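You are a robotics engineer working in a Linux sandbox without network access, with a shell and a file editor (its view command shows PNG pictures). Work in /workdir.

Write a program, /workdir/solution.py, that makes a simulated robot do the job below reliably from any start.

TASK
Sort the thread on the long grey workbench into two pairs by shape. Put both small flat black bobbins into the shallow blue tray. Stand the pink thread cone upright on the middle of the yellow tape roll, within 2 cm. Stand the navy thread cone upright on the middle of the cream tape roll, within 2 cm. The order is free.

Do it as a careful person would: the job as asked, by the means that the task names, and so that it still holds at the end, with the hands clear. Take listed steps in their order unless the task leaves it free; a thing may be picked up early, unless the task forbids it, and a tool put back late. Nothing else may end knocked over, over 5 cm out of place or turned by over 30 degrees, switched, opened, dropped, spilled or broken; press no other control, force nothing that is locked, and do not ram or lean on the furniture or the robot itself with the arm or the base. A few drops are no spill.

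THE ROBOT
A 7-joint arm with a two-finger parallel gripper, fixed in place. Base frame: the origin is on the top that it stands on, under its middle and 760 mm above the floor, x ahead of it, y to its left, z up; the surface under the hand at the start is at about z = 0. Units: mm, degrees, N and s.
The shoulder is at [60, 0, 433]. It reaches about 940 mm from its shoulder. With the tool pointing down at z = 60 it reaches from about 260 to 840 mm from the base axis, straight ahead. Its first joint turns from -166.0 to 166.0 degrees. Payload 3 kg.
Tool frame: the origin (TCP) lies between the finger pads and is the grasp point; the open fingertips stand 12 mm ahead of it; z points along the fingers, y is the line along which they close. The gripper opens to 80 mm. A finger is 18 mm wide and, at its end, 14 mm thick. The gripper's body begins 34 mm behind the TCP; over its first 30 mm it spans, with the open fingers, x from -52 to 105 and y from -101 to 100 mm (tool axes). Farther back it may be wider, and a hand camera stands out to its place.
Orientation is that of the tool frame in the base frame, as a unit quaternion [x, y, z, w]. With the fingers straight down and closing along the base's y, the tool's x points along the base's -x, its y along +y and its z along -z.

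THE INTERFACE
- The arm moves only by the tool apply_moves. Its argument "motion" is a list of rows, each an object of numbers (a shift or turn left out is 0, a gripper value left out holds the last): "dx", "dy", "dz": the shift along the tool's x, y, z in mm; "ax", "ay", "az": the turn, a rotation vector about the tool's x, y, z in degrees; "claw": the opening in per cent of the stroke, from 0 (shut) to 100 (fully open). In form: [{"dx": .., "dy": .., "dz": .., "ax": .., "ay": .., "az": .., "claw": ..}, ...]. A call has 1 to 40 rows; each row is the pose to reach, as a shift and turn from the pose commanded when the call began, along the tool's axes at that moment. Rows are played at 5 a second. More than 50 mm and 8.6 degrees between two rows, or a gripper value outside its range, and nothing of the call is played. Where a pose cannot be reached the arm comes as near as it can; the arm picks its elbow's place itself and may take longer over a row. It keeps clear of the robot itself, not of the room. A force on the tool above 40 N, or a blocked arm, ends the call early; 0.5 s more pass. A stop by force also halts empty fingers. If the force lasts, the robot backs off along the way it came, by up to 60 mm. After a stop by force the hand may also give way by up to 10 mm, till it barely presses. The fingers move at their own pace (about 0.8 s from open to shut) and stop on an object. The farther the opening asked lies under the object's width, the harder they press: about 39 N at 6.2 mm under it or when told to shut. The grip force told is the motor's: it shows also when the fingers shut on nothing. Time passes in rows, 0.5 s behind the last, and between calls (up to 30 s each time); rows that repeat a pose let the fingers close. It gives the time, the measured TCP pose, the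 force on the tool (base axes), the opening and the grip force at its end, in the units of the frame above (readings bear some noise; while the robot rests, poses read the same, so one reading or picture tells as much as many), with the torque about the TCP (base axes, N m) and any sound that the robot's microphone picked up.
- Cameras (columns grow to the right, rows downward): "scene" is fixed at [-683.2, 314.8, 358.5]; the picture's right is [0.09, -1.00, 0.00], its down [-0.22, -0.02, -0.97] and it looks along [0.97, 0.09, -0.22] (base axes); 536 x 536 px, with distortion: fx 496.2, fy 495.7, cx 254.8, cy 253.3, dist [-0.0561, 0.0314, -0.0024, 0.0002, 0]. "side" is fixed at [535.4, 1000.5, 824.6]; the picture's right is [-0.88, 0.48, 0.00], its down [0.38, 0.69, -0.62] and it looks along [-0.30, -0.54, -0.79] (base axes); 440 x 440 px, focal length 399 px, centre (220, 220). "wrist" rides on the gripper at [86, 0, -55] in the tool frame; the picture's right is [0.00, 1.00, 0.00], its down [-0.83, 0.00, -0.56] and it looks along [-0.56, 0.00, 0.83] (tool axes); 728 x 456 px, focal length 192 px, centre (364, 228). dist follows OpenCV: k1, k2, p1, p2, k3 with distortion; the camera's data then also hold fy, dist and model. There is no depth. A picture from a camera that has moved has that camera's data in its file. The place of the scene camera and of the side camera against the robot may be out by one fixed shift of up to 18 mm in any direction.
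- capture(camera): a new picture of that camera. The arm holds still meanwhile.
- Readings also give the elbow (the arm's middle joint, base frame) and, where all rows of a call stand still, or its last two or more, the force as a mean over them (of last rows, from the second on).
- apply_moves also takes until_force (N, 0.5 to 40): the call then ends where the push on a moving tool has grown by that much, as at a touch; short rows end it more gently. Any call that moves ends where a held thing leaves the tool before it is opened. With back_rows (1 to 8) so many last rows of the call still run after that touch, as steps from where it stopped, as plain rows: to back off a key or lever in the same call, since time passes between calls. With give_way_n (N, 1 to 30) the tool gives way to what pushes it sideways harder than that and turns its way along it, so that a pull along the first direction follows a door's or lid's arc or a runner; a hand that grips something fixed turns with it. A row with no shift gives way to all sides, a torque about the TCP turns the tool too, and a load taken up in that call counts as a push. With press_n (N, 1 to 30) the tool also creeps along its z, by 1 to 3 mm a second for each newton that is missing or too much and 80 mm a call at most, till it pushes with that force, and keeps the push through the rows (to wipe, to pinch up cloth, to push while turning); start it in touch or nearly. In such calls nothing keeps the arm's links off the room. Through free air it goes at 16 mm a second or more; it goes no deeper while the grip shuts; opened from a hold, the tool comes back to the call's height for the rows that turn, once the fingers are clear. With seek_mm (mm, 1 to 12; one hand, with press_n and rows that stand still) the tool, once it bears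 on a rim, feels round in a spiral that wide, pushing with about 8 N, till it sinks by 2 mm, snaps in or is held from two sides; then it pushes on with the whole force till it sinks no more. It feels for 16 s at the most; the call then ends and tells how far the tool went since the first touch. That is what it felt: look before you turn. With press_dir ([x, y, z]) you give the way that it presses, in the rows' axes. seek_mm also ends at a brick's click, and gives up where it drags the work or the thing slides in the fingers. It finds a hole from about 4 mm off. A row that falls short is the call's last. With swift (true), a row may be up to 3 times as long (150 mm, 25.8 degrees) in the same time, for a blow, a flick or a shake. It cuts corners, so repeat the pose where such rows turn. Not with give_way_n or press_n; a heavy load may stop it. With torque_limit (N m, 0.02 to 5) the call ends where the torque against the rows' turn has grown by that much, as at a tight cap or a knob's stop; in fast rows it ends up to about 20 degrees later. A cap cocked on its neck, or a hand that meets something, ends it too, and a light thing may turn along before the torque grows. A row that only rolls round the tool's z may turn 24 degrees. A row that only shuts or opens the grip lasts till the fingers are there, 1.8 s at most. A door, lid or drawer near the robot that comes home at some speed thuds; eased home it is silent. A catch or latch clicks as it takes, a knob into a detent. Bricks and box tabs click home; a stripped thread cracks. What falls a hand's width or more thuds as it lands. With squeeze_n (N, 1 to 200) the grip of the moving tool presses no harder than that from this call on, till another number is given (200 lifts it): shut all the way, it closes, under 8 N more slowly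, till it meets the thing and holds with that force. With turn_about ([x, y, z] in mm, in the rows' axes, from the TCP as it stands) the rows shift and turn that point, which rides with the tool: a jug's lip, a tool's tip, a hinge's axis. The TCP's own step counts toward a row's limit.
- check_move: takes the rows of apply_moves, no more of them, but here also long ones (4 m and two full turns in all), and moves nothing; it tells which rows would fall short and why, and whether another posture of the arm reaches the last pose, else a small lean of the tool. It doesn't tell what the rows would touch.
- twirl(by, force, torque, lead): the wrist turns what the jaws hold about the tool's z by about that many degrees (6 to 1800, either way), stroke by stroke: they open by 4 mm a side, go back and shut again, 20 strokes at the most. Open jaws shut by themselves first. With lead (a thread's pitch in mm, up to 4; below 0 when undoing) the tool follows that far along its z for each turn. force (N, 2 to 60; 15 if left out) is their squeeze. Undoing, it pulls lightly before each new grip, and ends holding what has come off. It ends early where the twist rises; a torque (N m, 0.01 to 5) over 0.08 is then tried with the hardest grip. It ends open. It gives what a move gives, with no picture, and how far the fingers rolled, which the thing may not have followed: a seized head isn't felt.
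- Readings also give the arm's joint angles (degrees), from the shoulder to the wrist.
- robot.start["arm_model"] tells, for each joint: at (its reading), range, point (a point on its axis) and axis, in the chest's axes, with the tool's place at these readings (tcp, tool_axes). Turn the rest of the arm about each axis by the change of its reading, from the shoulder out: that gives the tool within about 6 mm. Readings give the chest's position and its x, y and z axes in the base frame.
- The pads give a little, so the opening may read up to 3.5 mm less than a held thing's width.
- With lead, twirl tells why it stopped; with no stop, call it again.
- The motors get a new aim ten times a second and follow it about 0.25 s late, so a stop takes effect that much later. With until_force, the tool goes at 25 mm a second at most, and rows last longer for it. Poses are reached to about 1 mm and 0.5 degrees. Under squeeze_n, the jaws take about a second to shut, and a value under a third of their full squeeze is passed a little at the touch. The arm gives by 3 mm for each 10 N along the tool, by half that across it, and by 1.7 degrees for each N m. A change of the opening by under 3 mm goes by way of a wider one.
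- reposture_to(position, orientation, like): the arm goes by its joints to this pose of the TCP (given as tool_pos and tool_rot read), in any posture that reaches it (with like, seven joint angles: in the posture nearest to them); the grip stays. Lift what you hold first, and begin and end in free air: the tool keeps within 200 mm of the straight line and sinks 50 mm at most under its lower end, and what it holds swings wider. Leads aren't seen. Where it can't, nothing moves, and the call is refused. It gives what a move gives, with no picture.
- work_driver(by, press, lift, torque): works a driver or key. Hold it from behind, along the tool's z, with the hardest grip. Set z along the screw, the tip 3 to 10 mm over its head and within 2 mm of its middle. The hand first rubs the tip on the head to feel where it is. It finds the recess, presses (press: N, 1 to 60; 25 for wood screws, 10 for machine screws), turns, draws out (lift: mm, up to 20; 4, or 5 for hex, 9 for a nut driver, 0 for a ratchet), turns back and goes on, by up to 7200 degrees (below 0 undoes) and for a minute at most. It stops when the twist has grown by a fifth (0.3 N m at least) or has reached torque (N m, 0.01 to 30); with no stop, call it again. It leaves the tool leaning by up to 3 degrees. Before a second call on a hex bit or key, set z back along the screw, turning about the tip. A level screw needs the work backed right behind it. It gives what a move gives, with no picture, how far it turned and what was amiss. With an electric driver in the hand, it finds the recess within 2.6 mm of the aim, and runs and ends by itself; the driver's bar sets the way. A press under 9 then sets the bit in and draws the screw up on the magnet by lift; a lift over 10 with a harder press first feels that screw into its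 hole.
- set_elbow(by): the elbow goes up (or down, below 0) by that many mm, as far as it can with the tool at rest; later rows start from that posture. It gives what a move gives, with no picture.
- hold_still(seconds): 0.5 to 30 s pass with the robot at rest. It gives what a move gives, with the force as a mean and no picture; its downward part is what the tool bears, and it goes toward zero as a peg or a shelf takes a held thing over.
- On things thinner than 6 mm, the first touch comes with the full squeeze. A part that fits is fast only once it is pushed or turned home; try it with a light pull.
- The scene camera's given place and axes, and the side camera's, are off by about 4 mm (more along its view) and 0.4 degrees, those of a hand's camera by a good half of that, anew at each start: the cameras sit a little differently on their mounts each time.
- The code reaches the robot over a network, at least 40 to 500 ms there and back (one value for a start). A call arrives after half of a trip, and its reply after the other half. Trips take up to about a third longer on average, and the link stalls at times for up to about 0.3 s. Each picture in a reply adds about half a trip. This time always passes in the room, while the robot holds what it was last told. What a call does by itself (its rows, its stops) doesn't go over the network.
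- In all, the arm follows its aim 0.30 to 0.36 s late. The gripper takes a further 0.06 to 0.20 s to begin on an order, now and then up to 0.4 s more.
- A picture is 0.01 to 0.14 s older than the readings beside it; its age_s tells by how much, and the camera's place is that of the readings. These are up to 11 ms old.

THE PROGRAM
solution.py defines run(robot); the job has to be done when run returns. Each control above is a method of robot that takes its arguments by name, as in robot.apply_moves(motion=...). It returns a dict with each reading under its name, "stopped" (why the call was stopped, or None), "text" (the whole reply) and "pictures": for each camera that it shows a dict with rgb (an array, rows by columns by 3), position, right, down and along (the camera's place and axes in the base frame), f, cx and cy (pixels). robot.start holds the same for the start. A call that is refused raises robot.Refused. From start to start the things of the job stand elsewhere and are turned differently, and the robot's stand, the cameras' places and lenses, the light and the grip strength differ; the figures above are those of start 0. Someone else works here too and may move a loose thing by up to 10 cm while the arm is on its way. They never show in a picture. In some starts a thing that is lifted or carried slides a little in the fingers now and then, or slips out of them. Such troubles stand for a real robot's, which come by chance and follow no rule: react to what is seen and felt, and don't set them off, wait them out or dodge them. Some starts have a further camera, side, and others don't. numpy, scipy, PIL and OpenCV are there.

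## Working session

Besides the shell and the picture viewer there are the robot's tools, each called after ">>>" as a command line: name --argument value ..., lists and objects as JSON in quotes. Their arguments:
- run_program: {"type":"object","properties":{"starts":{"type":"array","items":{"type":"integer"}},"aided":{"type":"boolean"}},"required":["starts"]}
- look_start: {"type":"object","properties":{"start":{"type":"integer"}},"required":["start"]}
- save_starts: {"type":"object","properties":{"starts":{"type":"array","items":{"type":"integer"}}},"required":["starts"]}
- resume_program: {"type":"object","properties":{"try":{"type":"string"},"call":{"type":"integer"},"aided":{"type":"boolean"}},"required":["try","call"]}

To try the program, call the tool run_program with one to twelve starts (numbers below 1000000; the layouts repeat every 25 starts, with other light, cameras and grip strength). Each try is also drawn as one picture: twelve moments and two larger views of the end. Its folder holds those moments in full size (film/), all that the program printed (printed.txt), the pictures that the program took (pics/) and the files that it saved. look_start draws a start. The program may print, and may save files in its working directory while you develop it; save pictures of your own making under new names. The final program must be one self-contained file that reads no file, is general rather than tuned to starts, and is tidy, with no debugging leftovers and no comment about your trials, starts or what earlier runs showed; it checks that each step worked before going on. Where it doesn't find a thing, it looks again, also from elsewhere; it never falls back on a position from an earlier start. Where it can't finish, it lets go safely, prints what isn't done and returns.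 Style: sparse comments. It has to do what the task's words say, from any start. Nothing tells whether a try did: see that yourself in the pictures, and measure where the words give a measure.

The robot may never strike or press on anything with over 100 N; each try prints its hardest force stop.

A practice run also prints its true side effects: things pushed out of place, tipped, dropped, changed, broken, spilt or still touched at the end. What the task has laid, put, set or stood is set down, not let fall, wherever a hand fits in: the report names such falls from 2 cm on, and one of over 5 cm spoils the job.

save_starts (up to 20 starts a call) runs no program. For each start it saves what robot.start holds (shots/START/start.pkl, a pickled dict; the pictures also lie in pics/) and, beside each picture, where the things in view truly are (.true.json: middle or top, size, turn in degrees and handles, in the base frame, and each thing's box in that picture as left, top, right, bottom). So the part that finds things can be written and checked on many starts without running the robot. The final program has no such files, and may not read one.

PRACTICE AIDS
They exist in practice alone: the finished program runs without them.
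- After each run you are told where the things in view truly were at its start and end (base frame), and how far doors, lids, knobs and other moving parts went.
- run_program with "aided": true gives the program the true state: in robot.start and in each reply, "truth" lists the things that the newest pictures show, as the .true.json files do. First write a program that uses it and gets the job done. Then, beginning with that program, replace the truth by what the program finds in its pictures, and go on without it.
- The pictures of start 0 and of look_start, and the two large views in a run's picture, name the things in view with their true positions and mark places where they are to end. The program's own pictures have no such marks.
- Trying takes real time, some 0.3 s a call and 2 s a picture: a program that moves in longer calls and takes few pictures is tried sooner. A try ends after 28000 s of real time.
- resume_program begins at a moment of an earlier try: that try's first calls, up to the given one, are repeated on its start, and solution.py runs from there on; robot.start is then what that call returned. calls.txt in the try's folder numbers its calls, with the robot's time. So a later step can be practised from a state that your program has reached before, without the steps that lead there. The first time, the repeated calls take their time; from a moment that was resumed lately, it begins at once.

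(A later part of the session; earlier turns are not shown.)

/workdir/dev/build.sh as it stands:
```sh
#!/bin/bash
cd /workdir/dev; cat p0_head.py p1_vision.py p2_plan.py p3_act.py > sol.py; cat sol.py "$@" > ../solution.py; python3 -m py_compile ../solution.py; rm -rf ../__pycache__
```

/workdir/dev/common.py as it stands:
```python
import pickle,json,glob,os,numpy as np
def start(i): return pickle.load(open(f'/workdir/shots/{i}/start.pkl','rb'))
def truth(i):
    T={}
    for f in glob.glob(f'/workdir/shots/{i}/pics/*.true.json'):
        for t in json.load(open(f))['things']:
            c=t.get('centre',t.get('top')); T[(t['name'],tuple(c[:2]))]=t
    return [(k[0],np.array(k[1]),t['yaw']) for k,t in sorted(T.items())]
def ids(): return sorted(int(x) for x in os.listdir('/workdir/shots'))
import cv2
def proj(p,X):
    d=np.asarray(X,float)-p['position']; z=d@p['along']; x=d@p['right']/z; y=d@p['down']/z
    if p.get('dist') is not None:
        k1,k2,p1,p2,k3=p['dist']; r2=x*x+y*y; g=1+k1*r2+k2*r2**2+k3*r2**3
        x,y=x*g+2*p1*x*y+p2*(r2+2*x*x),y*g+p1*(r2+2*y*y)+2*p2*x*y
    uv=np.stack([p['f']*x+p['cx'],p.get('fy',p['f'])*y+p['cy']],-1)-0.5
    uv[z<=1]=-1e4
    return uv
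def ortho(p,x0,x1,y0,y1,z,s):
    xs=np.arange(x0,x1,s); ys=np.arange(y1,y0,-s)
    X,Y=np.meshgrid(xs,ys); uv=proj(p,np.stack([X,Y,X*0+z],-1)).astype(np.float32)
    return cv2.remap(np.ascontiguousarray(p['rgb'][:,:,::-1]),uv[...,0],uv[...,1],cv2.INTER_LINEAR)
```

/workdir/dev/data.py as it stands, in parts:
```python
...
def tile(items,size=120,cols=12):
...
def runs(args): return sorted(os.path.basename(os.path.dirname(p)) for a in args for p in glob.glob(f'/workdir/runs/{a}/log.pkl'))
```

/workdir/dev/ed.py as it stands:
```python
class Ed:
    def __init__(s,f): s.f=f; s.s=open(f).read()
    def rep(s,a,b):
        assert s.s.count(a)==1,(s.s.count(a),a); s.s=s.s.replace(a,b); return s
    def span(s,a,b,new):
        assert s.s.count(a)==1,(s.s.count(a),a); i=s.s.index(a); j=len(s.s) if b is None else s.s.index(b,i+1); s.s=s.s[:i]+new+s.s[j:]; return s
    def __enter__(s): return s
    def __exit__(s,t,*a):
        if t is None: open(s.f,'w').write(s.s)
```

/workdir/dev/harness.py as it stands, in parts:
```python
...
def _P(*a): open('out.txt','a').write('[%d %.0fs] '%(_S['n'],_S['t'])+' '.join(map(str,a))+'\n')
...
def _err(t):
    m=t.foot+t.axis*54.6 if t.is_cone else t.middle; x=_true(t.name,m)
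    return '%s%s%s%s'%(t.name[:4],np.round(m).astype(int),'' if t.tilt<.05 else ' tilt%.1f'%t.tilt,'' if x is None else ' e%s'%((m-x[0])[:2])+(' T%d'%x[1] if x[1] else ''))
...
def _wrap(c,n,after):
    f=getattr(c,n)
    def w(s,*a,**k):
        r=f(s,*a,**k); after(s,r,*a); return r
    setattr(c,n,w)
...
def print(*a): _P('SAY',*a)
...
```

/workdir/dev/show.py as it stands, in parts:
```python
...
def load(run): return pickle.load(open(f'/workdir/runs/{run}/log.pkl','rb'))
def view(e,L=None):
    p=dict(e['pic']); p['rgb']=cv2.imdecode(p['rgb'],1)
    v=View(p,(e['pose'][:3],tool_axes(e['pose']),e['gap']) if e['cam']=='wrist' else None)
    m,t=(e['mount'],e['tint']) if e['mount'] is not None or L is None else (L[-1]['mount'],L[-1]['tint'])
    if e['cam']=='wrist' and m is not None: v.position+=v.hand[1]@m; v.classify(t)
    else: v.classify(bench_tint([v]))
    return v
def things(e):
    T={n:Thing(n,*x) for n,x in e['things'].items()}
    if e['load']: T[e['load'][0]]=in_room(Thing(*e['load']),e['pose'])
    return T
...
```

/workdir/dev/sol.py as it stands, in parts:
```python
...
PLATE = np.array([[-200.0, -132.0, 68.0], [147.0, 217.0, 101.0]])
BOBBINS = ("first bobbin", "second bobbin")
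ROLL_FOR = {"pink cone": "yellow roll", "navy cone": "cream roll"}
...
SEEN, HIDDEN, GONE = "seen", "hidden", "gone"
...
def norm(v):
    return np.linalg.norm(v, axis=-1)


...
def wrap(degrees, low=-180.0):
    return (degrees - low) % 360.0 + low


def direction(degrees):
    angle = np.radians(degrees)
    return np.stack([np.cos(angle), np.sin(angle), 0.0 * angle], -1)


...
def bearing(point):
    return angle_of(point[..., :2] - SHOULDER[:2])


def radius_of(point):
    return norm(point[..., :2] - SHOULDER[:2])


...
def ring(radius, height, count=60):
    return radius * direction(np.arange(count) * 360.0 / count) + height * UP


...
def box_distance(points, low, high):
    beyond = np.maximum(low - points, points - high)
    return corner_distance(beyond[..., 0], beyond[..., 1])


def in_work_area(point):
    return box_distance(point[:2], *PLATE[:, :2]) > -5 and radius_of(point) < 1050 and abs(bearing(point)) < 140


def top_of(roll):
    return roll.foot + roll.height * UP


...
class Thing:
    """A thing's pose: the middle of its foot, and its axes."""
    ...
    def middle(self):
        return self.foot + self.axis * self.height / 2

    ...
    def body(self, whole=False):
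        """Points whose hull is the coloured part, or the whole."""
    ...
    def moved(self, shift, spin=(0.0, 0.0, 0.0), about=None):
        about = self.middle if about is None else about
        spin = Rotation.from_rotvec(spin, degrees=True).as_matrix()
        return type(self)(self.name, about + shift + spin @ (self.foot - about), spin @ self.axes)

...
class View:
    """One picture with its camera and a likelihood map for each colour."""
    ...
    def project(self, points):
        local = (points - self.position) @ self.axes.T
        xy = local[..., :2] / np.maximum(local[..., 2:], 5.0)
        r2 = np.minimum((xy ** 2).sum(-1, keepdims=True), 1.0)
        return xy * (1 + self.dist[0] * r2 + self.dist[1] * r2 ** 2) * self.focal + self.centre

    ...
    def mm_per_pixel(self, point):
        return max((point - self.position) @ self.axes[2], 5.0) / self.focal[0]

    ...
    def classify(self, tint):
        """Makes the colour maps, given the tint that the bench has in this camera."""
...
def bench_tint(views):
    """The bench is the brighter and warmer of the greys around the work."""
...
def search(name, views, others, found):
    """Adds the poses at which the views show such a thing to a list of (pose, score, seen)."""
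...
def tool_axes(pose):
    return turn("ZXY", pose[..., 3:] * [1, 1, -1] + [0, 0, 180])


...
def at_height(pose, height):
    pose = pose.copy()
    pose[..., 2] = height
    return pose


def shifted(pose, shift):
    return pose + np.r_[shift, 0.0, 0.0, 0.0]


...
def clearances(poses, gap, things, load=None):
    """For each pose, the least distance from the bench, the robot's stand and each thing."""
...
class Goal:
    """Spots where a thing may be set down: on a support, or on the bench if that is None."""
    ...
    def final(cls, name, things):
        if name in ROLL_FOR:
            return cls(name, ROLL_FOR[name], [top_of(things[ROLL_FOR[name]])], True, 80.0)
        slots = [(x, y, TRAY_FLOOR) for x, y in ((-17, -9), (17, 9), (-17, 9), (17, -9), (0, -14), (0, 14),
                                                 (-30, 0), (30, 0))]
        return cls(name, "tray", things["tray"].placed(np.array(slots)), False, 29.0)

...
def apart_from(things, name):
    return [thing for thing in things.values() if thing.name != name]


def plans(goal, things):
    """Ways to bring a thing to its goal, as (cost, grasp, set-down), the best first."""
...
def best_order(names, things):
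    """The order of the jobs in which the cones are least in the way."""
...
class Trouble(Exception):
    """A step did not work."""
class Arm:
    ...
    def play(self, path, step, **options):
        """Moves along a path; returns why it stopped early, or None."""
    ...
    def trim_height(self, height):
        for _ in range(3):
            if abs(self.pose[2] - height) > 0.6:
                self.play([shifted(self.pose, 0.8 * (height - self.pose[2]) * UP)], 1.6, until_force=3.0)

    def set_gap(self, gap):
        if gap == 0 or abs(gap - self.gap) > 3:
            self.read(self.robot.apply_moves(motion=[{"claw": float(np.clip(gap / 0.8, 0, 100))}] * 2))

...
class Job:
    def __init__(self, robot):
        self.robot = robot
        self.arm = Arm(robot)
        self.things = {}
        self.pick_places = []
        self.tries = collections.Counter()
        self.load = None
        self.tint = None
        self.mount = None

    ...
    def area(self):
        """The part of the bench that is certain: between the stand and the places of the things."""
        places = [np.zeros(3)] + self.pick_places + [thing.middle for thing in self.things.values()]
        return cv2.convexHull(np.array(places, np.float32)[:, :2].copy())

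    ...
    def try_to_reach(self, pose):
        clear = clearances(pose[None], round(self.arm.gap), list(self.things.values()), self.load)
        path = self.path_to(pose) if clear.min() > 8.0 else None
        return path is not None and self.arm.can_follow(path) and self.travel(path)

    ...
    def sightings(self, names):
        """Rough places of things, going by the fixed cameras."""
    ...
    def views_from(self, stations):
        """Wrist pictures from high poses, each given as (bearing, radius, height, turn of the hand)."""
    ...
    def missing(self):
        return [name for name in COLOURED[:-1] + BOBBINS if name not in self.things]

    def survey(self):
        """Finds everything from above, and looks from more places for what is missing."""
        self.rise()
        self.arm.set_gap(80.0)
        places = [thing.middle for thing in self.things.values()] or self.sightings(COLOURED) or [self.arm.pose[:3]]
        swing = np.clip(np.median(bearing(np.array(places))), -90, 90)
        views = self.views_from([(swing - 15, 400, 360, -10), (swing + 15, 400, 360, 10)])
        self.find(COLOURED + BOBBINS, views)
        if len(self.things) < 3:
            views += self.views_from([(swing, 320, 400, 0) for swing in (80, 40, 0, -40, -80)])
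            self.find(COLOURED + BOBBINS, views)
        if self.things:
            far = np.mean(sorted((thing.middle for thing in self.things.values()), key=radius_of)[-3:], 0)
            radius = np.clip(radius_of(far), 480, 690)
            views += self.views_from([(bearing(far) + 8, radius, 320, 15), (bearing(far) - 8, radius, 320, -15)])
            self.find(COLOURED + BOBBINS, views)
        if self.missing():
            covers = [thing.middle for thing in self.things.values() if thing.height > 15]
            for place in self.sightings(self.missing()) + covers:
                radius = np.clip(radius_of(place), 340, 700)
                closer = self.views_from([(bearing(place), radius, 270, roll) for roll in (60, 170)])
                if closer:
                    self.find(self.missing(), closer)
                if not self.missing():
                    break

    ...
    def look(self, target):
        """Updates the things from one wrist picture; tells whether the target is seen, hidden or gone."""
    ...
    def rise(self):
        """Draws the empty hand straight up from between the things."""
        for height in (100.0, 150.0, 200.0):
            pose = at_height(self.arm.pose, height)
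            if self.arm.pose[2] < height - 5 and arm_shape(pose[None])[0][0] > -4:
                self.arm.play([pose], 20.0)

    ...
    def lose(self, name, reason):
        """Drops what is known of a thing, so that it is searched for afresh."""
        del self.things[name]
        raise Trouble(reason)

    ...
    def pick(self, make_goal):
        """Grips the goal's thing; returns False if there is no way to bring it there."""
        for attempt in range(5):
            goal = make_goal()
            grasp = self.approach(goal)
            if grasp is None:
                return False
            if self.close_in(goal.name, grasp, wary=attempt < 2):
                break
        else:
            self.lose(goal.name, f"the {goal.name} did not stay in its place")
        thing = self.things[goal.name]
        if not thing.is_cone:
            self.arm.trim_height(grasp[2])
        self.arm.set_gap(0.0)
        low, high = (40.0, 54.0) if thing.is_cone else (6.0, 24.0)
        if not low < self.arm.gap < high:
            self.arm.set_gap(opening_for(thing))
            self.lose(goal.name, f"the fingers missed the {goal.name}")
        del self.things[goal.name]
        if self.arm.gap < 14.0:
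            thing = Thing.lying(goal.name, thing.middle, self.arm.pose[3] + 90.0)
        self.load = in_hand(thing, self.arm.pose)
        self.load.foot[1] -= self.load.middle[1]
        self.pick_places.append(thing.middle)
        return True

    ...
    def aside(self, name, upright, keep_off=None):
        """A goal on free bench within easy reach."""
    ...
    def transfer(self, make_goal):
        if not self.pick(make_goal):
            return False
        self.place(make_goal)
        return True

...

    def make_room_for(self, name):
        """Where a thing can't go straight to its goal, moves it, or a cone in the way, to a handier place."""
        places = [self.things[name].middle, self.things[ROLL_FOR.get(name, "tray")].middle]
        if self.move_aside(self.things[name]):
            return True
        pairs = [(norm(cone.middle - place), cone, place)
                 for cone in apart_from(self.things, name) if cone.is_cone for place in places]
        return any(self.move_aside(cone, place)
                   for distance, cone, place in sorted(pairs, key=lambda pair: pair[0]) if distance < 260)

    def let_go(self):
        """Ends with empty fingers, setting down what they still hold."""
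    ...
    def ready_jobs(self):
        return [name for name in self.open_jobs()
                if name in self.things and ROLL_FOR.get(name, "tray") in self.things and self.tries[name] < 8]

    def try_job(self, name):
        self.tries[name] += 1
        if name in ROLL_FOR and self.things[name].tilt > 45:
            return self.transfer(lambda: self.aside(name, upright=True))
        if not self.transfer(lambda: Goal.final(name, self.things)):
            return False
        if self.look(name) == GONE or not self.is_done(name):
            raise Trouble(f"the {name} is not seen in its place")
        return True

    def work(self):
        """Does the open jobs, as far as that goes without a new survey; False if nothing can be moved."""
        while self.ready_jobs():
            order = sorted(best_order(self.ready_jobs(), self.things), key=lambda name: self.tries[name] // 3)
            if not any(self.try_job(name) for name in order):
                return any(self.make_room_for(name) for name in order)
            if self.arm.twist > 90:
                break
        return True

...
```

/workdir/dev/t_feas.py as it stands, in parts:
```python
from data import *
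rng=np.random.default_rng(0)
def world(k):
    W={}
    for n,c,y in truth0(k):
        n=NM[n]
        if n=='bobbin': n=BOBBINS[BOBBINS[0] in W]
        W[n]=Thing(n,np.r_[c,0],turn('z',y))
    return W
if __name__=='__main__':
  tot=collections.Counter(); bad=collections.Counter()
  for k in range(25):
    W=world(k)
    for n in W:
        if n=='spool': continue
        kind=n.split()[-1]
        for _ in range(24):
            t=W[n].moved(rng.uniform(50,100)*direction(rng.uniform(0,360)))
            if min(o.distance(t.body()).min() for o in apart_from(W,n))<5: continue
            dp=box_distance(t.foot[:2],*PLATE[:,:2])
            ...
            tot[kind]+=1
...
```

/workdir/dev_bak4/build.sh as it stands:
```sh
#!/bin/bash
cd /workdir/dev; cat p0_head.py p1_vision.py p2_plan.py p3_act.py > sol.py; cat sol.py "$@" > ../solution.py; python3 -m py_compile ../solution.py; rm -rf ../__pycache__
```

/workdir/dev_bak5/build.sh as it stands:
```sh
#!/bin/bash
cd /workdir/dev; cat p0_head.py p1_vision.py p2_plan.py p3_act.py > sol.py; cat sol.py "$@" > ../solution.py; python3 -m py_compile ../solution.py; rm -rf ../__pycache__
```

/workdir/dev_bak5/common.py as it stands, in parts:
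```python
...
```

```bash
cd /workdir/dev; cat > t_foot.py <<'EOF'
from data import *
from common import start,ids
ims=[]
for i in ids()[:40]:
    for cam,p in start(i)['pictures'].items():
        if cam!='scene': continue
        v=View(p); c=v.project(np.array([0,0,35.]))
        if not (60<c[0]<480 and 50<c[1]<490): continue
        k=v.mm_per_pixel(np.zeros(3))*0.9
        M=np.array([[k,0,180-k*c[0]],[0,k,100-k*c[1]]])
        im=cv2.warpAffine(np.clip(v.rgb[...,::-1]*1.8,0,255).astype(np.uint8),M,(360,200),flags=cv2.INTER_CUBIC)
        for r,col in ((100,(0,255,0)),(125,(0,0,255))):
            for q in v.project(ring(r,0,40)): cv2.circle(im,tuple(np.round(M@np.r_[q,1]).astype(int).tolist()),1,col,-1)
        ims.append(im)
ims=ims[:12]
cv2.imwrite('/workdir/pics/z.png',np.vstack([np.hstack(ims[i:i+4]) for i in range(0,len(ims)//4*4,4)]))
EOF
python3 t_foot.py; cat t_empty.py; cat t_fp2.py | head -40; cat t_survey.py
```

```text
from data import *
rng=np.random.default_rng(0); T=[];F=[];I=[]
for run in runs(sys.argv[1:]):
    for e in entries(run):
        if e['cam']!='wrist' or e['load']: continue
        W=e['W']; tr=W['tray']
        if norm(tr.middle-e['pose'][:3])>420: continue
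        v=view(e)
        for n in BOBBINS:
            if in_tray(W[n].middle,tr):
                t,sc,seen=settle(W[n],[v],apart_from(W,n))
                if seen>.5: T.append((sc,run[9:],e["n"])); I+=[(v,t,"T%.2f"%sc)]*int(sc<.63)
        g=Thing(BOBBINS[0],tr.placed(np.r_[rng.uniform(-1,1,2)*[36,20],4]))
        if all(norm(W[n].middle-g.middle)>30 for n in BOBBINS):
            t,sc,seen=settle(g,[v],list(W.values()))
            if seen>.5: F.append((sc,run[9:],e["n"])); I+=[(v,t,"F%.2f z%.0f"%(sc,t.middle[2]))]*int(sc>.2)
print(len(T),['%.2f %s %d'%x for x in sorted(T)[:8]]); print(len(F),['%.2f %s %d'%x for x in sorted(F)[::-1][:8]])
tile(I,180,8)
from data import *
O=pickle.load(open('/tmp/a.pkl','rb'))+pickle.load(open('/tmp/b.pkl','rb'))
def p(x): print(' ',x[0],x[1],x[2][:4],x[4].round().astype(int),'t%.0f sc %.2f'%(x[5],x[6]),' '.join('%.2f/%.1f'%tuple(m) for m in x[8]),'d %.0f off %.0f'%x[9:11])
for key in ('bobbin','navy','pink','yellow','cream','tray'):
    print(key,'TRUE'); [p(x) for x in sorted([x for x in O if key in x[2] and x[3]],key=lambda x:x[6])[:6 if key=='bobbin' else 2]]
    print(key,'FALSE'); [p(x) for x in sorted([x for x in O if key in x[2] and not x[3] and x[9]>0 and x[7]>0.8],key=lambda x:-x[6])[:24 if key=='bobbin' else 4]]
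import time
from data import *
class R: start=None
for run in runs(sys.argv[1:]):
    E=[e for e in entries(run,False) if e['cam']=='wrist'][:4]
    if len(E)<4: continue
    V=[view(e) for e in E]; W=E[-1]['W']
    j=Job.__new__(Job); j.things={}; j.mount=0
    t0=time.time(); j.find(COLOURED+BOBBINS,V[:2]); m=j.missing(); j.find(COLOURED+BOBBINS,V)
    s=''
    for n in COLOURED+BOBBINS:
        t=j.things.get(n)
        if t is None: s+=' %s MISSING'%n[:3]; continue
        d=min(norm(t.foot-W[k].foot) for k in (BOBBINS if n in BOBBINS else [n]))
        s+=' %s %.1f%s'%(n[:3],d,' TILT%.0f'%t.tilt if t.tilt>.1 else '')
    print(run,'%.0fs'%(time.time()-t0),s,m)
```

View /workdir/pics/z.png

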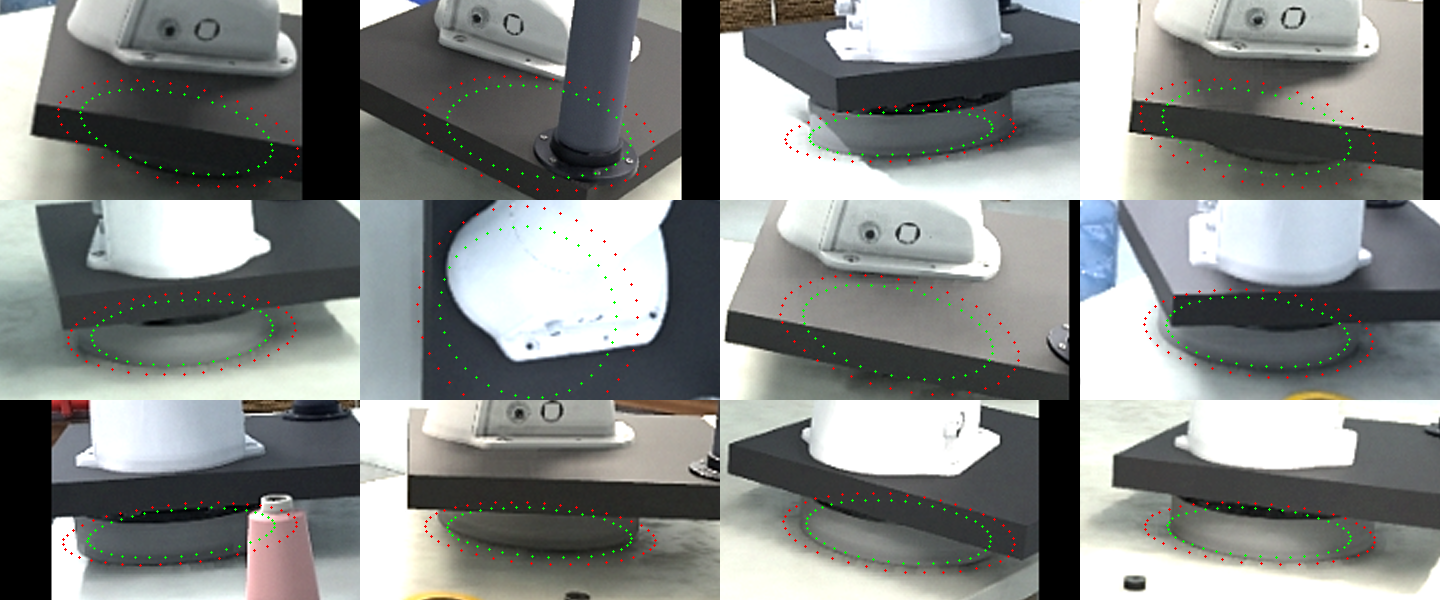

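```bash
cd /workdir/dev; python3 - <<'EOF'
from ed import Ed
with Ed('p0_head.py') as e:
    e.rep('''    return box_distance(point[:2], *PLATE[:, :2]) > -5 and radius_of(point) < 1050 and abs(bearing(point)) < 140
''','''    return (box_distance(point[:2], *PLATE[:, :2]) > -40 and norm(point[:2]) > STAND_RADIUS + 8
            and radius_of(point) < 1050 and abs(bearing(point)) < 140)
''')
    e.rep('''BOBBINS = ("first''','''STAND_RADIUS = 113.0
BOBBINS = ("first''')
with Ed('p3_act.py') as e:
    e.rep('''        self.pick_places = []
''','''        self.former_places = []
''')
    e.rep('''+ self.pick_places +''','''+ self.former_places +''')
    e.rep('''        self.pick_places.append(thing.middle)''','''        self.former_places.append(thing.middle)''')
    e.rep('''        del self.things[name]
        raise Trouble(reason)''','''        self.former_places.append(self.things.pop(name).middle)
        raise Trouble(reason)''')
    e.rep('''            for place in self.sightings(self.missing()) + covers:
                radius = np.clip(radius_of(place), 340, 700)
                closer = self.views_from([(bearing(place), radius, 270, roll) for roll in (60, 170)])
''','''            for place in self.sightings(self.missing()) + self.former_places[-1:] + covers:
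                swing, radius = bearing(place), np.clip(radius_of(place), 340, 700)
                closer = self.views_from([(swing, radius, 270, 60), (swing, max(radius, 420), 270, 170)])
''')
    e.rep('''    def make_room_for(self, name):''','''    def draw_out(self, bobbin):
        """Drags a bobbin away from the stand, reaching under the edge of its plate with a slanted hand."""
        name, beyond = bobbin.name, np.r_[bobbin.middle[:2] - PLATE[1, :2], PLATE[0, :2] - bobbin.middle[:2]]
        heading = wrap(90.0 * beyond.argmax())
        outward = direction(heading)
        edge = np.r_[at_height(bobbin.middle - beyond.max() * outward, 19.0), heading, 0.0, -48.0]
        if abs(beyond.max()) > 36:
            return False
        self.arm.set_gap(44.0)
        lane = np.array([shifted(edge, distance * outward) for distance in np.linspace(beyond.max(), 60.0, 8)])
        blocked = clearances(lane, 44, apart_from(self.things, name))[:, 2:].min() < 2.0
        if blocked or not self.try_to_reach(at_height(lane[-1], 30.0)):
            return False
        if self.look(name) == GONE or norm(self.things[name].middle - bobbin.middle) > 12:
            self.lose(name, f"the {name} is no longer where it was")
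        offset = (self.things[name].middle - edge[:3]) * [1, 1, 0]
        along = offset @ outward
        inside, outside = (shifted(edge, offset + (distance - along) * outward)
                           for distance in (max(along + 2.0, -26.0), 60.0))
        self.arm.play([outside, inside], 5.0, until_force=4.0)
        self.arm.trim_height(16.3)
        for gap, height in ((0.0, 18.0), (44.0, 30.0)):
            self.arm.set_gap(gap)
            self.arm.play([at_height(outside, height)], 6.0)
        self.rise()
        self.things[name] = self.things[name].moved((outside - inside)[:3])
        if self.look(name) == GONE:
            self.lose(name, f"the {name} did not come out from under the plate")
        return True

    def make_room_for(self, name):''')
    e.rep('''        if not self.transfer(lambda: Goal.final(name, self.things)):
            return False
''','''        if not self.transfer(lambda: Goal.final(name, self.things)):
            return name in BOBBINS and self.draw_out(self.things[name])
''')
EOF
./build.sh harness.py; awk 'length>120' sol.py
```

```text
(no output)
```

>>> run_program --starts '[342,17]' --aided true

```text
start 342: the program ran to its end; ended at 296 s after 185 calls; force stops 0; side effects: none; picture: runs/049_start342/film.png
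truly, at the start (base frame, mm): full bobbin middle [-8.0, 278.0, 5.0], turned -168.0 degrees; bobbin tray top [190.0, 658.0, 2.0], turned 45.0 degrees; full bobbin middle [351.0, 584.0, 5.0], turned 20.0 degrees; pink thread cone middle [417.0, 494.0, 55.0], turned 168.0 degrees; yellow tape roll middle [111.0, 334.0, 7.0], turned -168.0 degrees; navy thread cone middle [485.0, 699.0, 55.0], turned -60.0 degrees; masking tape roll middle [311.0, 793.0, 23.0], turned 45.0 degrees; thread spool middle [296.0, 552.0, 22.0], turned 45.0 degrees
truly, at the end (base frame, mm): full bobbin middle [203.0, 646.0, 9.0], turned 68.0 degrees; bobbin tray top [191.0, 659.0, 2.0], turned 45.0 degrees; full bobbin middle [180.0, 667.0, 9.0], turned 104.0 degrees; pink thread cone middle [112.0, 335.0, 68.0], turned 167.0 degrees; yellow tape roll middle [111.0, 334.0, 7.0], turned -168.0 degrees; navy thread cone middle [311.0, 793.0, 99.0], turned -51.0 degrees; masking tape roll middle [311.0, 793.0, 23.0], turned 45.0 degrees; thread spool middle [296.0, 552.0, 22.0], turned 45.0 degrees; bobbin tray middle [191.0, 659.0, 8.0], turned 45.0 degrees

start 17: the program ran to its end; ended at 211 s after 125 calls; force stops 0; side effects: none; picture: runs/049_start17/film.png
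truly, at the start (base frame, mm): full bobbin middle [-8.0, 278.0, 5.0], turned -168.0 degrees; bobbin tray top [190.0, 658.0, 2.0], turned 45.0 degrees; full bobbin middle [351.0, 584.0, 5.0], turned 20.0 degrees; pink thread cone middle [417.0, 494.0, 55.0], turned 168.0 degrees; yellow tape roll middle [111.0, 334.0, 7.0], turned -168.0 degrees; navy thread cone middle [485.0, 699.0, 55.0], turned -60.0 degrees; masking tape roll middle [311.0, 793.0, 23.0], turned 45.0 degrees; thread spool middle [296.0, 552.0, 22.0], turned 45.0 degrees
truly, at the end (base frame, mm): full bobbin middle [182.0, 668.0, 9.0], turned 59.0 degrees; bobbin tray top [191.0, 659.0, 2.0], turned 45.0 degrees; full bobbin middle [202.0, 648.0, 9.0], turned 104.0 degrees; pink thread cone middle [112.0, 336.0, 68.0], turned -173.0 degrees; yellow tape roll middle [111.0, 334.0, 7.0], turned -168.0 degrees; navy thread cone middle [310.0, 792.0, 99.0], turned -49.0 degrees; masking tape roll middle [311.0, 793.0, 23.0], turned 45.0 degrees; thread spool middle [296.0, 552.0, 22.0], turned 45.0 degrees; bobbin tray middle [191.0, 659.0, 8.0], turned 45.0 degrees
```

```bash
cd /workdir/runs; head -32 049_start342/out.txt | cut -c1-170; echo; head -12 049_start17/out.txt | cut -c1-170; sed -n 18,28p 009_start17/calls.txt; cd ../dev; python3 - <<'EOF'
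from data import *
L=load('049_start342')
print([(e['n'],e['stack'][-3:]) for e in L if 'draw_out' in e['stack']])
EOF
```

```text
[8 8s] mount [-0.2  0.5 -5. ] tint [-0.6 -5.3]
[14 22s] survey ye 1.5 | cr 2.4 | pi 1.0 | na 2.0 | tr 0.8 | sp 0.9 | fi 1.0 | se 2.5 missing [] open 4
[18 36s] approach second bobbin tray [ -9.7 276.6  14.9 255.    0.   10. ] roll 151 clear 12.4 [  91    5   14  169   14   15 -165]
[19 36s]   look z149  seco[-10 277   5] e[-2.1 -1.3] 
[21 39s]   look z94  seco[-10 276   5] e[-2.1 -1.6] 
[23 43s]   look z46  seco[ 45 292   5] e[-1.6 -1.6] 
[26 49s]   closed dz 185.8
[28 51s] approach second bobbin tray [ 45.6 292.7  14.9 247.5   0.   10. ] roll 155 clear 15.6 [  82    6   11  168   12   16 -166]
[29 51s]   look z149  seco[ 45 293   5] e[-2.2 -0.7] 
[31 55s]   look z96  seco[ 45 292   5] e[-1.9 -1.5] 
[33 58s]   look z45  seco[ 45 292   5] e[-2.  -1.9] 
[34 61s]   closed dz -0.7
[36 64s]   trim dz 0.1
[37 65s] pick True [ 44.2 292.2  15.3 247.3   0.   10.1] 19.5
[39 71s] carry [199.6 647.5  19.3 135.    0.   10.1] roll 57 19.5 [ 88  56 -10  96  38  28 -87]
[40 71s]   look z47  tray[190 659   8] e[-0.4  1.4] 
[42 77s]   sink True dz 0.4
[43 77s]   look z20  tray[189 659   8] e[-0.9  0.3] 
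[48 84s]   look z200  seco[202 646   9] tilt0.1 e[-0.7 -0.2] 
[51 92s] approach pink cone yellow roll [416.1 493.7  78.5  52.5  -0.    0. ] roll -2 clear 69.1 [ 91  44 -37 110  41  40 -24]
[52 92s]   look z150  pink[417 493  55] e[-0.5 -0.7] 
[54 97s]   look z79  pink[416 493  55] e[-0.7 -1.1] 
[54 97s]   closed dz 0.1
[55 100s] pick True [416.5 491.5  78.5  52.6   0.1  -0.1] 45.8
[62 110s] carry [109.2 332.6  92.5  52.5   0.1  -0.1] roll -29 45.3 [113  21 -17 157  65   7 -20]
[63 110s]   look z113  yell[111 334   7] e[-0.4 -0.1] held pink[109 333  90] tilt0.8 e[-1.5 -1.9] T1 gap 45.3 miss [-2.6 -0.2 21. ] true [-1.  1.]
[65 115s]   sink True dz 0.1
[66 115s]   look z92  yell[111 334   7] e[-0.1  0. ] held pink[113 334  69] tilt1.1 e[-0.3 -1.8] T1 gap 45.3 miss [0.8 0.3 0.7] true [2. 2.]
[69 118s]   alone True pink[111 334  68] tilt0.8 e[-0.6 -1. ]
[74 125s]   look z199  pink[112 334  68] tilt0.8 e[ 0.  -0.6] 
[77 132s] reposture [68.3, -8.6, -9.4, 136.8, 1.8, 71.5, 8.2]
[87 146s] survey ye 0.1 | cr 2.4 | pi 0.9 | na 2.0 | tr 1.2 | sp 0.9 | fi 0.9 | se 1.9 missing [] open 2

[8 7s] mount [ 0.3  1.2 -3.2] tint [-6.9 -7.9]
[14 22s] survey ye 1.8 | cr 1.1 | pi 1.3 | na 1.9 | tr 1.0 | sp 1.2 | fi 1.2 | se 2.5 missing [] open 4
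[18 44s] approach first bobbin tray [ -7.8 279.5  14.9 255.    0.   10. ] roll 151 clear 15.3 [  72    5   30  169    7   16 -160]
[19 44s]   look z151  firs[ -8 277   5] e[ 0.4 -1.4] 
[21 48s]   look z95  firs[ -8 277   5] e[ 0.2 -1.4] 
[23 52s]   look z45  firs[ -8 277   5] e[ 0.5 -1.2] 
[24 54s]   closed dz -0.2
[24 54s]   trim dz -0.2
[25 56s] pick True [ -7.3 277.7  14.6 255.    0.1  10.2] 20.1
[27 63s] carry [180.5 668.2  18.6 135.    0.1  10.2] roll 55 20.1 [ 84  57  -5  92  28  27 -78]
[28 63s]   look z48  tray[190 658   8] e[ 0.5 -0. ] 
[30 68s]   sink True dz -0.2
18 39.5 s apply_moves
19 39.8 s capture
20 48.4 s apply_moves
21 48.6 s capture
22 52.1 s apply_moves
23 52.3 s capture
24 54.5 s apply_moves
25 56.0 s apply_moves
26 57.4 s apply_moves
27 57.6 s capture
28 58.8 s check_move
[]
```

>>> resume_program --try "047_start342" --call 27 --aided true

```text
start 342: the program ran to its end; ended at 347 s after 170 calls; force stops 0; side effects: none; picture: runs/050_start342/film.png
truly, at the start (base frame, mm): full bobbin middle [-8.0, 278.0, 5.0], turned -168.0 degrees; bobbin tray top [190.0, 658.0, 2.0], turned 45.0 degrees; full bobbin middle [351.0, 584.0, 5.0], turned 20.0 degrees; pink thread cone middle [417.0, 494.0, 55.0], turned 168.0 degrees; yellow tape roll middle [111.0, 334.0, 7.0], turned -168.0 degrees; navy thread cone middle [485.0, 699.0, 55.0], turned -60.0 degrees; masking tape roll middle [311.0, 793.0, 23.0], turned 45.0 degrees; thread spool middle [296.0, 552.0, 22.0], turned 45.0 degrees
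truly, at the end (base frame, mm): full bobbin middle [199.0, 649.0, 9.0], turned -140.0 degrees; bobbin tray top [190.0, 659.0, 2.0], turned 45.0 degrees; full bobbin middle [181.0, 667.0, 9.0], turned 78.0 degrees; pink thread cone middle [111.0, 335.0, 68.0], turned 167.0 degrees; yellow tape roll middle [111.0, 335.0, 7.0], turned -168.0 degrees; navy thread cone middle [311.0, 793.0, 99.0], turned -48.0 degrees; masking tape roll middle [311.0, 793.0, 23.0], turned 45.0 degrees; thread spool middle [296.0, 552.0, 22.0], turned 45.0 degrees; bobbin tray middle [190.0, 659.0, 8.0], turned 45.0 degrees
```

>>> resume_program --try "009_start17" --call 27 --aided true

```text
start 17: the program ran to its end; ended at 366 s after 178 calls; force stops 0; side effects: none; picture: runs/051_start17/film.png
truly, at the start (base frame, mm): full bobbin middle [-8.0, 278.0, 5.0], turned -168.0 degrees; bobbin tray top [190.0, 658.0, 2.0], turned 45.0 degrees; full bobbin middle [351.0, 584.0, 5.0], turned 20.0 degrees; pink thread cone middle [417.0, 494.0, 55.0], turned 168.0 degrees; yellow tape roll middle [111.0, 334.0, 7.0], turned -168.0 degrees; navy thread cone middle [485.0, 699.0, 55.0], turned -60.0 degrees; masking tape roll middle [311.0, 793.0, 23.0], turned 45.0 degrees; thread spool middle [296.0, 552.0, 22.0], turned 45.0 degrees
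truly, at the end (base frame, mm): full bobbin middle [200.0, 649.0, 9.0], turned -124.0 degrees; bobbin tray top [191.0, 659.0, 2.0], turned 45.0 degrees; full bobbin middle [182.0, 668.0, 14.0], turned 135.0 degrees; pink thread cone middle [111.0, 336.0, 68.0], turned 175.0 degrees; yellow tape roll middle [111.0, 335.0, 7.0], turned -168.0 degrees; navy thread cone middle [311.0, 793.0, 99.0], turned -52.0 degrees; masking tape roll middle [311.0, 793.0, 23.0], turned 45.0 degrees; thread spool middle [296.0, 552.0, 22.0], turned 45.0 degrees; bobbin tray middle [191.0, 659.0, 8.0], turned 45.0 degrees
```

```bash
cd /workdir/runs; for r in 050_start342 051_start17; do grep -v "pink\|navy\|tray\[" $r/out.txt | cut -c1-190; echo; done; cd ../dev; python3 - <<'EOF'
from data import *
for r in ('050_start342','051_start17'):
    L=load(r)
    print([(e['n'],e['stack'][-3:],[t['centre'] for t in e['truth'] if 'full' in t['name']]) for e in L if 'draw_out' in e['stack']])
EOF
```

```text
[5 62s] mount [-0.2  0.6 -5.1] tint [-0.5 -5.1]
[8 69s] reposture [89.5, 18.0, -7.1, 109.1, -2.7, 72.3, -13.0]
[18 86s] survey ye 1.5 | pi 1.6 | na 2.5 | tr 2.5 | sp 1.2 | fi 1.4 | se 3.2 | cr 2.9 missing [] open 4
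[24 100s]   closed dz 0.3
[25 102s] pick True [416.8 493.8  78.6  52.3  -0.2  -0.1] 45.7
[32 112s] carry [110.6 333.2  92.6  52.5  -0.2  -0.1] roll -29 45.9 [ 91  20   0 161  38   0   1]
[35 117s]   sink True dz -0.1
[47 134s] approach first bobbin tray [350.7 584.   13.5  52.5  -0.    0. ] roll -11 clear 27.2 [ 88  45 -26 101  28  41  -6]
[48 134s]   look z154  firs[351 584   5] e[-0.5  0.1] 
[50 138s]   look z94  firs[351 584   5] e[-0.3  0.4] 
[52 141s]   look z45  firs[351 584   5] e[0.1 0.3] 
[53 144s]   closed dz -1.0
[54 145s]   trim dz 0.1
[55 147s] pick True [350.5 585.   13.1  52.9  -0.3   0.3] 20.6
[57 151s] STOP stopped in row 15: the held thing left the tool; the commanded pose is now the measured on [203.4, 647.8, 45.2] [0.5, 0.4, 0.5] 0.0
[57 151s] SAY Trouble with the first bobbin: stopped in row 15: the held thing left the tool; the commanded pose is now the measured one. Looking again.
[58 153s] let_go
[74 178s] survey ye 1.0 | cr 2.4 | pi 1.8 | na 2.0 | tr 1.1 | sp 0.9 | fi 1.8 | se 3.1 missing [] open 3
[77 192s] approach first bobbin tray [257.3 622.2  14.9 135.    0.  -10. ] roll 63 clear 26.8 [ 86  44 -13  98   1  44 -60]
[78 192s]   look z149  firs[258 623   5] e[-1.5  0.1] 
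[80 196s]   look z95  firs[258 623   5] e[-1.4  0.2] 
[82 200s]   look z44  firs[258 623   5] e[-1.5  0.2] 
[83 203s]   closed dz 1.3
[84 204s]   trim dz -0.5
[85 205s] pick True [257.  623.9  14.6 135.    0.  -10.2] 20.7
[87 208s] carry [178.6 669.2  18.6 135.    0.  -10.2] roll 55 20.7 [ 90  61 -10  82   2  44 -52]
[90 214s]   sink True dz -0.2
[96 221s]   look z201  firs[180 667   9] tilt0.1 e[-1.   0.5] 
[96 221s] approach second bobbin tray None  [ 91  43 -11  90   0  54 -52]
[96 221s] pick False [179.4 668.2 201.  135.    0.  -10.1] 28.3
[100 228s]   look z29  seco[-51 209   5] e[-0.   0.3] 
[102 234s]   trim dz 0.5
[110 247s]   look z201  seco[-52 273   5] e[-1.  0.] 
[113 255s] approach second bobbin tray [-52.3 274.2  16.5 105.    0.  -35. ] roll -7 clear 10.1 [118  24  -6 148  10  43  -2]
[114 255s]   look z99  seco[-52 274   5] e[-0.8  0.7] 
[116 259s]   look z47  seco[-52 274   5] e[-0.9  1. ] 
[117 262s]   closed dz 1.0
[118 263s]   trim dz -0.3
[119 265s] pick True [-51.7 275.1  16.1 105.1  -0.2 -35.1] 21.0
[121 271s] carry [198.4 649.6  20.1 135.   -0.2 -35.1] roll 57 21.0 [ 96  71 -18  65 -10  69 -43]
[124 277s]   sink True dz 0.2
[130 284s]   look z200  seco[198 649   9] tilt0.3 e[-1.1 -0.1] 
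[138 297s]   closed dz -0.9
[139 299s] pick True [486.  698.2  83.7  60.    0.1  22.8] 46.1
[147 310s] carry [309.4 792.8 128.7  67.5   0.1  22.8] roll -5 44.9 [ 84  68 -18  63  24  29  -6]
[150 315s]   sink True dz 0.7
[170 347s] survey ye 1.0 | cr 1.4 | pi 2.2 | na 1.5 | tr 0.8 | sp 0.8 | fi 1.2 | se 1.4 missing [] open 0
[170 347s] SAY Done: both bobbins lie in the tray and both cones stand on their rolls.
[170 347s] real 410 cpu 39

[5 70s] reposture [72.7, -8.5, 0.8, 136.9, 3.4, 71.4, 6.9]
[6 70s] mount [ 0.4  1.  -3.4] tint [-7.  -7.8]
[25 106s] survey ye 1.9 | cr 1.0 | pi 1.6 | na 1.3 | tr 3.8 | sp 1.2 | fi 2.6 | se 0.2 missing [] open 4
[31 121s]   closed dz 0.8
[32 123s] pick True [416.9 494.5  79.2  52.5  -0.3   0. ] 45.7
[39 133s] carry [111.3 336.3  93.2  60.   -0.3   0. ] roll -21 45.7 [ 84  19   0 162  13  -1  11]
[42 138s]   sink True dz -0.1
[54 154s] approach first bobbin tray [351.4 585.1  13.5  52.5  -0.    0. ] roll -11 clear 26.8 [ 75  42 -12 102  14  37   2]
[55 154s]   look z150  firs[351 585   5] e[0.1 1.3] 
[57 158s]   look z95  firs[351 585   5] e[0.4 1.4] 
[59 161s]   look z43  firs[352 585   5] e[0.6 0.6] 
[60 164s]   closed dz 1.0
[61 165s]   trim dz -0.3
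[62 167s] pick True [351.8 584.2  13.5  52.3   0.1  -0.1] 20.3
[64 170s] STOP stopped in row 14: the held thing left the tool; the commanded pose is now the measured on [209.9, 652.6, 44.8] [-0.7, -0.1, -0.3] 0.0
[64 170s] SAY Trouble with the first bobbin: stopped in row 14: the held thing left the tool; the commanded pose is now the measured one. Looking again.
[65 172s] let_go
[81 199s] survey ye 0.4 | cr 0.9 | pi 1.2 | na 1.5 | tr 3.4 | sp 1.5 | firs[284 622  11] tilt90.0 e[-1.2  1.4] T90 | se 0.2 missing [] open 3
[84 212s] approach first bobbin tray [283.8 622.4  13.5  91.3   0.    0. ] roll 21 clear 20.1 [ 72  42  -2 100   2  38 -22]
[85 212s]   look z151  firs[285 622  11] tilt90.0 e[-0.2  0.6] T90 
[87 216s]   look z96  firs[285 621  11] tilt90.0 e[-0.3  0.1] T90 
[89 220s]   look z43  firs[284 621  11] tilt90.0 e[-0.9  0.1] T90 
[90 222s]   closed dz 0.5
[90 222s]   trim dz 0.5
[91 224s] pick True [283.  620.9  13.9  91.3   0.   -0.3] 9.9
[93 227s] carry [181.7 668.9  17.9 135.    0.   -0.3] roll 55 9.9 [ 73  59   7  88 -11  34 -49]
[96 232s]   sink True dz 0.1
[102 239s]   look z200  firs[181 669  15] tilt89.8 e[-0.8  0.6] T90 
[102 239s] approach second bobbin tray None  [ 70  40  11  96 -10  45 -49]
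[102 239s] pick False [181.5 667.1 200.4 134.8   0.2  -0.4] 28.8
[106 246s]   look z30  seco[-38 191   5] e[0.2 0.3] 
[108 252s]   trim dz 0.1
[116 265s]   look z200  seco[-38 276   5] e[-0.6  0.5] 
[119 274s] approach second bobbin tray [-37.9 276.6  16.5 105.    0.  -35. ] roll -4 clear 12.0 [ 96  25  11 148  -5  43   7]
[120 274s]   look z100  seco[-38 275   5] e[-0.9  0.3] 
[122 278s]   look z46  seco[-38 275   5] e[-0.7  0.2] 
[123 281s]   closed dz 0.0
[123 281s]   trim dz 0.0
[124 283s] pick True [-38.1 276.5  16.4 105.    0.1 -35. ] 20.3
[126 289s] carry [199.5 648.8  20.4 135.    0.1 -35. ] roll 57 20.5 [ 86  69  -2  65 -25  72 -36]
[129 295s]   sink True dz -0.1
[135 302s]   look z200  seco[199 649   9] tilt0.1 e[-0.8  0.3] 
[141 312s]   closed dz 0.8
[142 315s] pick True [484.9 699.6  84.8  59.9  -0.3  22.6] 45.7
[149 324s] carry [310.2 793.4 129.8  67.5  -0.3  22.6] roll -5 45.7 [76 66 -6 63  5 29  4]
[152 328s]   sink True dz -2.2
[178 366s] survey ye 0.4 | cr 0.3 | pi 1.2 | na 1.9 | tr 2.5 | sp 1.5 | firs[182 669  15] tilt89.8 e[0.4 0.9] T90 | se 1.0 missing [] open 0
[178 366s] SAY Done: both bobbins lie in the tray and both cones stand on their rolls.
[178 366s] real 503 cpu 50

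[(100, ['draw_out', 'look', 'snap'], [[-51.0, 209.0, 5.0], [181.0, 666.0, 9.0]]), (110, ['draw_out', 'look', 'snap'], [[-51.0, 273.0, 5.0], [181.0, 666.0, 9.0]])]
[(106, ['draw_out', 'look', 'snap'], [[-38.0, 191.0, 5.0], [182.0, 668.0, 14.0]]), (116, ['draw_out', 'look', 'snap'], [[-37.0, 275.0, 5.0], [182.0, 668.0, 14.0]])]
```

```bash
cd /workdir/dev; python3 - <<'EOF'
from ed import Ed
with Ed('p0_head.py') as e:
    e.rep('''def top_of(roll):''','''def is_tucked_in(thing):
    return thing.name in BOBBINS and box_distance(thing.middle[:2], *PLATE[:, :2]) < 36


def top_of(roll):''')
with Ed('p3_act.py') as e:
    e.rep('''        if abs(beyond.max()) > 36:
            return False
        self.arm.set_gap(44.0)
        lane = np.array([shifted(edge, distance * outward) for distance in np.linspace(beyond.max(), 60.0, 8)])
        blocked = clearances(lane, 44, apart_from(self.things, name))[:, 2:].min() < 2.0
''','''        lane = np.array([shifted(edge, distance * outward) for distance in np.linspace(beyond.max(), 60.0, 8)])
        blocked = clearances(lane, 44, apart_from(self.things, name))[:, 2:].min() < 2.0
        self.arm.set_gap(44.0)
''')
    e.rep('''            return name in BOBBINS and self.draw_out(self.things[name])''','''            return is_tucked_in(self.things[name]) and self.draw_out(self.things[name])''')
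    e.rep('''            order = sorted(best_order(self.ready_jobs(), self.things), key=lambda name: self.tries[name] // 3)
''','''            order = sorted(best_order(self.ready_jobs(), self.things),
                           key=lambda name: (self.tries[name] // 3, not is_tucked_in(self.things[name])))
''')
EOF
./build.sh harness.py
cat > t_under.py <<'EOF'
from data import *
import sol
from common import start,ids
_w=sol.in_work_area
sol.in_work_area=lambda p:_w(p) and box_distance(p[:2],*PLATE[:,:2])<0
I=[];N=0
def test(v,tag):
    global N; N+=1
    found=[]; search(BOBBINS[0],[v],[],found)
    for t,sc,seen in found:
        if sc>0.45: I.append((sc,(v,t,'%s\n%.2f/%.2f'%(tag,sc,seen))))
for run in runs(sys.argv[1:]):
    L=load(run); seen=[]
    for e in L:
        if e['cam']=='wrist' and (radius_of(e['pose'])>430 or any(norm(e['pose']-p)<25 for p in seen)): continue
        if e['cam']=='wrist': seen.append(e['pose'])
        test(view(e,L),'%s,%d%s'%(run[9:],e['n'],e['cam'][:2]))
for i in ids():
    for cam,p in start(i)['pictures'].items():
        if cam!='wrist': v=View(p); v.classify(bench_tint([v])); test(v,'S%d%s'%(i,cam[:2]))
print(N,len(I))
tile([x for _,x in sorted(I,key=lambda x:-x[0])[:36]],130)
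EOF
time python3 t_under.py '03[45]*' '04[59]*' '05*'
cat > t_lane.py <<'EOF'
from t_feas import *
for k in range(25):
    W=world(k)
    for n in BOBBINS:
        if box_distance(W[n].foot[:2],*PLATE[:,:2])>136: continue
        c=collections.Counter()
        for _ in range(200):
            t=W[n].moved(rng.uniform(50,100)*direction(rng.uniform(0,360)))
            if min(o.distance(t.body()).min() for o in apart_from(W,n))<5 or norm(t.foot)<124: continue
            if not is_tucked_in(t): c['free']+=1; continue
            V={**W,n:t}
            if plans(Goal.final(n,V),V): c['plan']+=1; continue
            beyond=np.r_[t.middle[:2] - PLATE[1, :2], PLATE[0, :2] - t.middle[:2]]
            h=wrap(90.0*beyond.argmax()); out=direction(h)
            edge=np.r_[at_height(t.middle - beyond.max() * out, 19.0), h, 0.0, -48.0]
            lane=np.array([shifted(edge, d*out) for d in np.linspace(beyond.max(), 60.0, 8)])
            a=clearances(lane,44,apart_from(V,n))[:,2:].min(0); b=clearances(at_height(lane[-1:],30.),44,list(V.values())).min()
            V2={**V,n:Thing(n,at_height(lane[-1,:3],0))}
            ok=a.min()>2 and b>8 and beyond.max()>-34 and bool(plans(Goal.final(n,V2),V2))
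            c['draw' if ok else 'fail']+=1
            if not ok: print('  ',k,t.foot,h,apart_from(V,n)[a.argmin()].name,'%.0f %.0f'%(a.min(),b))
        print(k,n,W[n].foot,dict(c),flush=True)
EOF
time python3 t_lane.py
```

```text
716 18
0 first bobbin [ 21. 339.   0.] {'free': 194, 'plan': 3, 'draw': 3}
4 first bobbin [ 269. -147.    0.] {'free': 189, 'plan': 11}
6 second bobbin [268. 216.   0.] {'free': 195, 'plan': 5}
8 first bobbin [280. 206.   0.] {'free': 172}
12 first bobbin [239. 294.   0.] {'free': 165, 'plan': 1}
   13 [ 109.3 -131.7    0. ] -90.0 pink cone -1 0
   13 [ 116.7 -143.     0. ] -90.0 pink cone -3 -2
   13 [ 131.7 -126.9    0. ] -90.0 pink cone -8 -7
13 first bobbin [ 127. -226.    0.] {'free': 167, 'fail': 3, 'plan': 25}
   17 [ 72.  224.7   0. ] 90.0 yellow roll -5 6
   17 [ 55.6 219.4   0. ] 90.0 yellow roll 1 6
17 first bobbin [ -8. 278.   0.] {'free': 121, 'plan': 23, 'draw': 50, 'fail': 2}
18 first bobbin [223. 117.   0.] {'free': 137, 'draw': 36, 'plan': 27}
   22 [165.  -94.9   0. ] 0.0 navy cone -11 -10
22 first bobbin [255. -57.   0.] {'free': 180, 'plan': 18, 'draw': 1, 'fail': 1}
real	0m47.385s
user	0m39.795s
sys	0m4.594s

real	0m32.148s
user	0m29.304s
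sys	0m2.759s
```

View /workdir/pics/z.png

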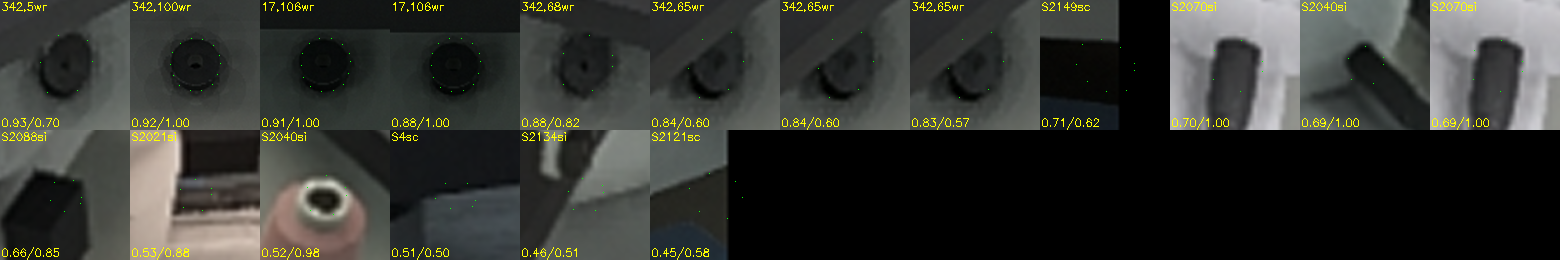

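```bash
cd /workdir/dev; cat > x_under.py <<'EOF'

_SPOTS={(223,117):((135,60),0),(127,-226):((105,-128),-90),(255,-57):((155,-45),0),(-8,278):((10,186),90),(21,339):((-75,205),90)}
def prelude(r):
    global grasps
    j=Job(r); j.survey()
    n,(spot,h)=min(((norm(j.things[n].foot[:2]-k),n,v) for n in BOBBINS for k,v in _SPOTS.items()))[1:]
    g0=grasps
    def grasps(t):
        p=g0(t); return p[np.abs(p[:,5]+45)<1]
    ok=j.pick(lambda:j.aside(n,False)); grasps=g0
    if ok:
        inside=np.r_[spot,j.arm.pose[2]+2,h,0,-45.]; inside=shifted(inside,-(tool_axes(inside)@j.load.middle)*[1,1,0])
        out=shifted(inside,(45-box_distance(np.array(spot),*PLATE[:,:2]))*direction(h))
        if j.try_to_reach(at_height(out,30.)):
            j.arm.play([out,inside],4.,until_force=4.); j.arm.set_gap(36); j.load=None; j.arm.play([out],6.); j.rise()
        else: j.let_go(); ok=None
    _P('SAY staged',ok,spot,j.arm.pose)
    r.start={**r.start,**{k:v for k,v in r.hold_still(seconds=.5).items() if k!='pictures'}}
_wrap(Job,'draw_out',lambda s,r,b:_P('SAY draw_out',r,_err(b),_err(s.things[b.name])))
EOF
./build.sh harness.py x_under.py
```

```text
(no output)
```

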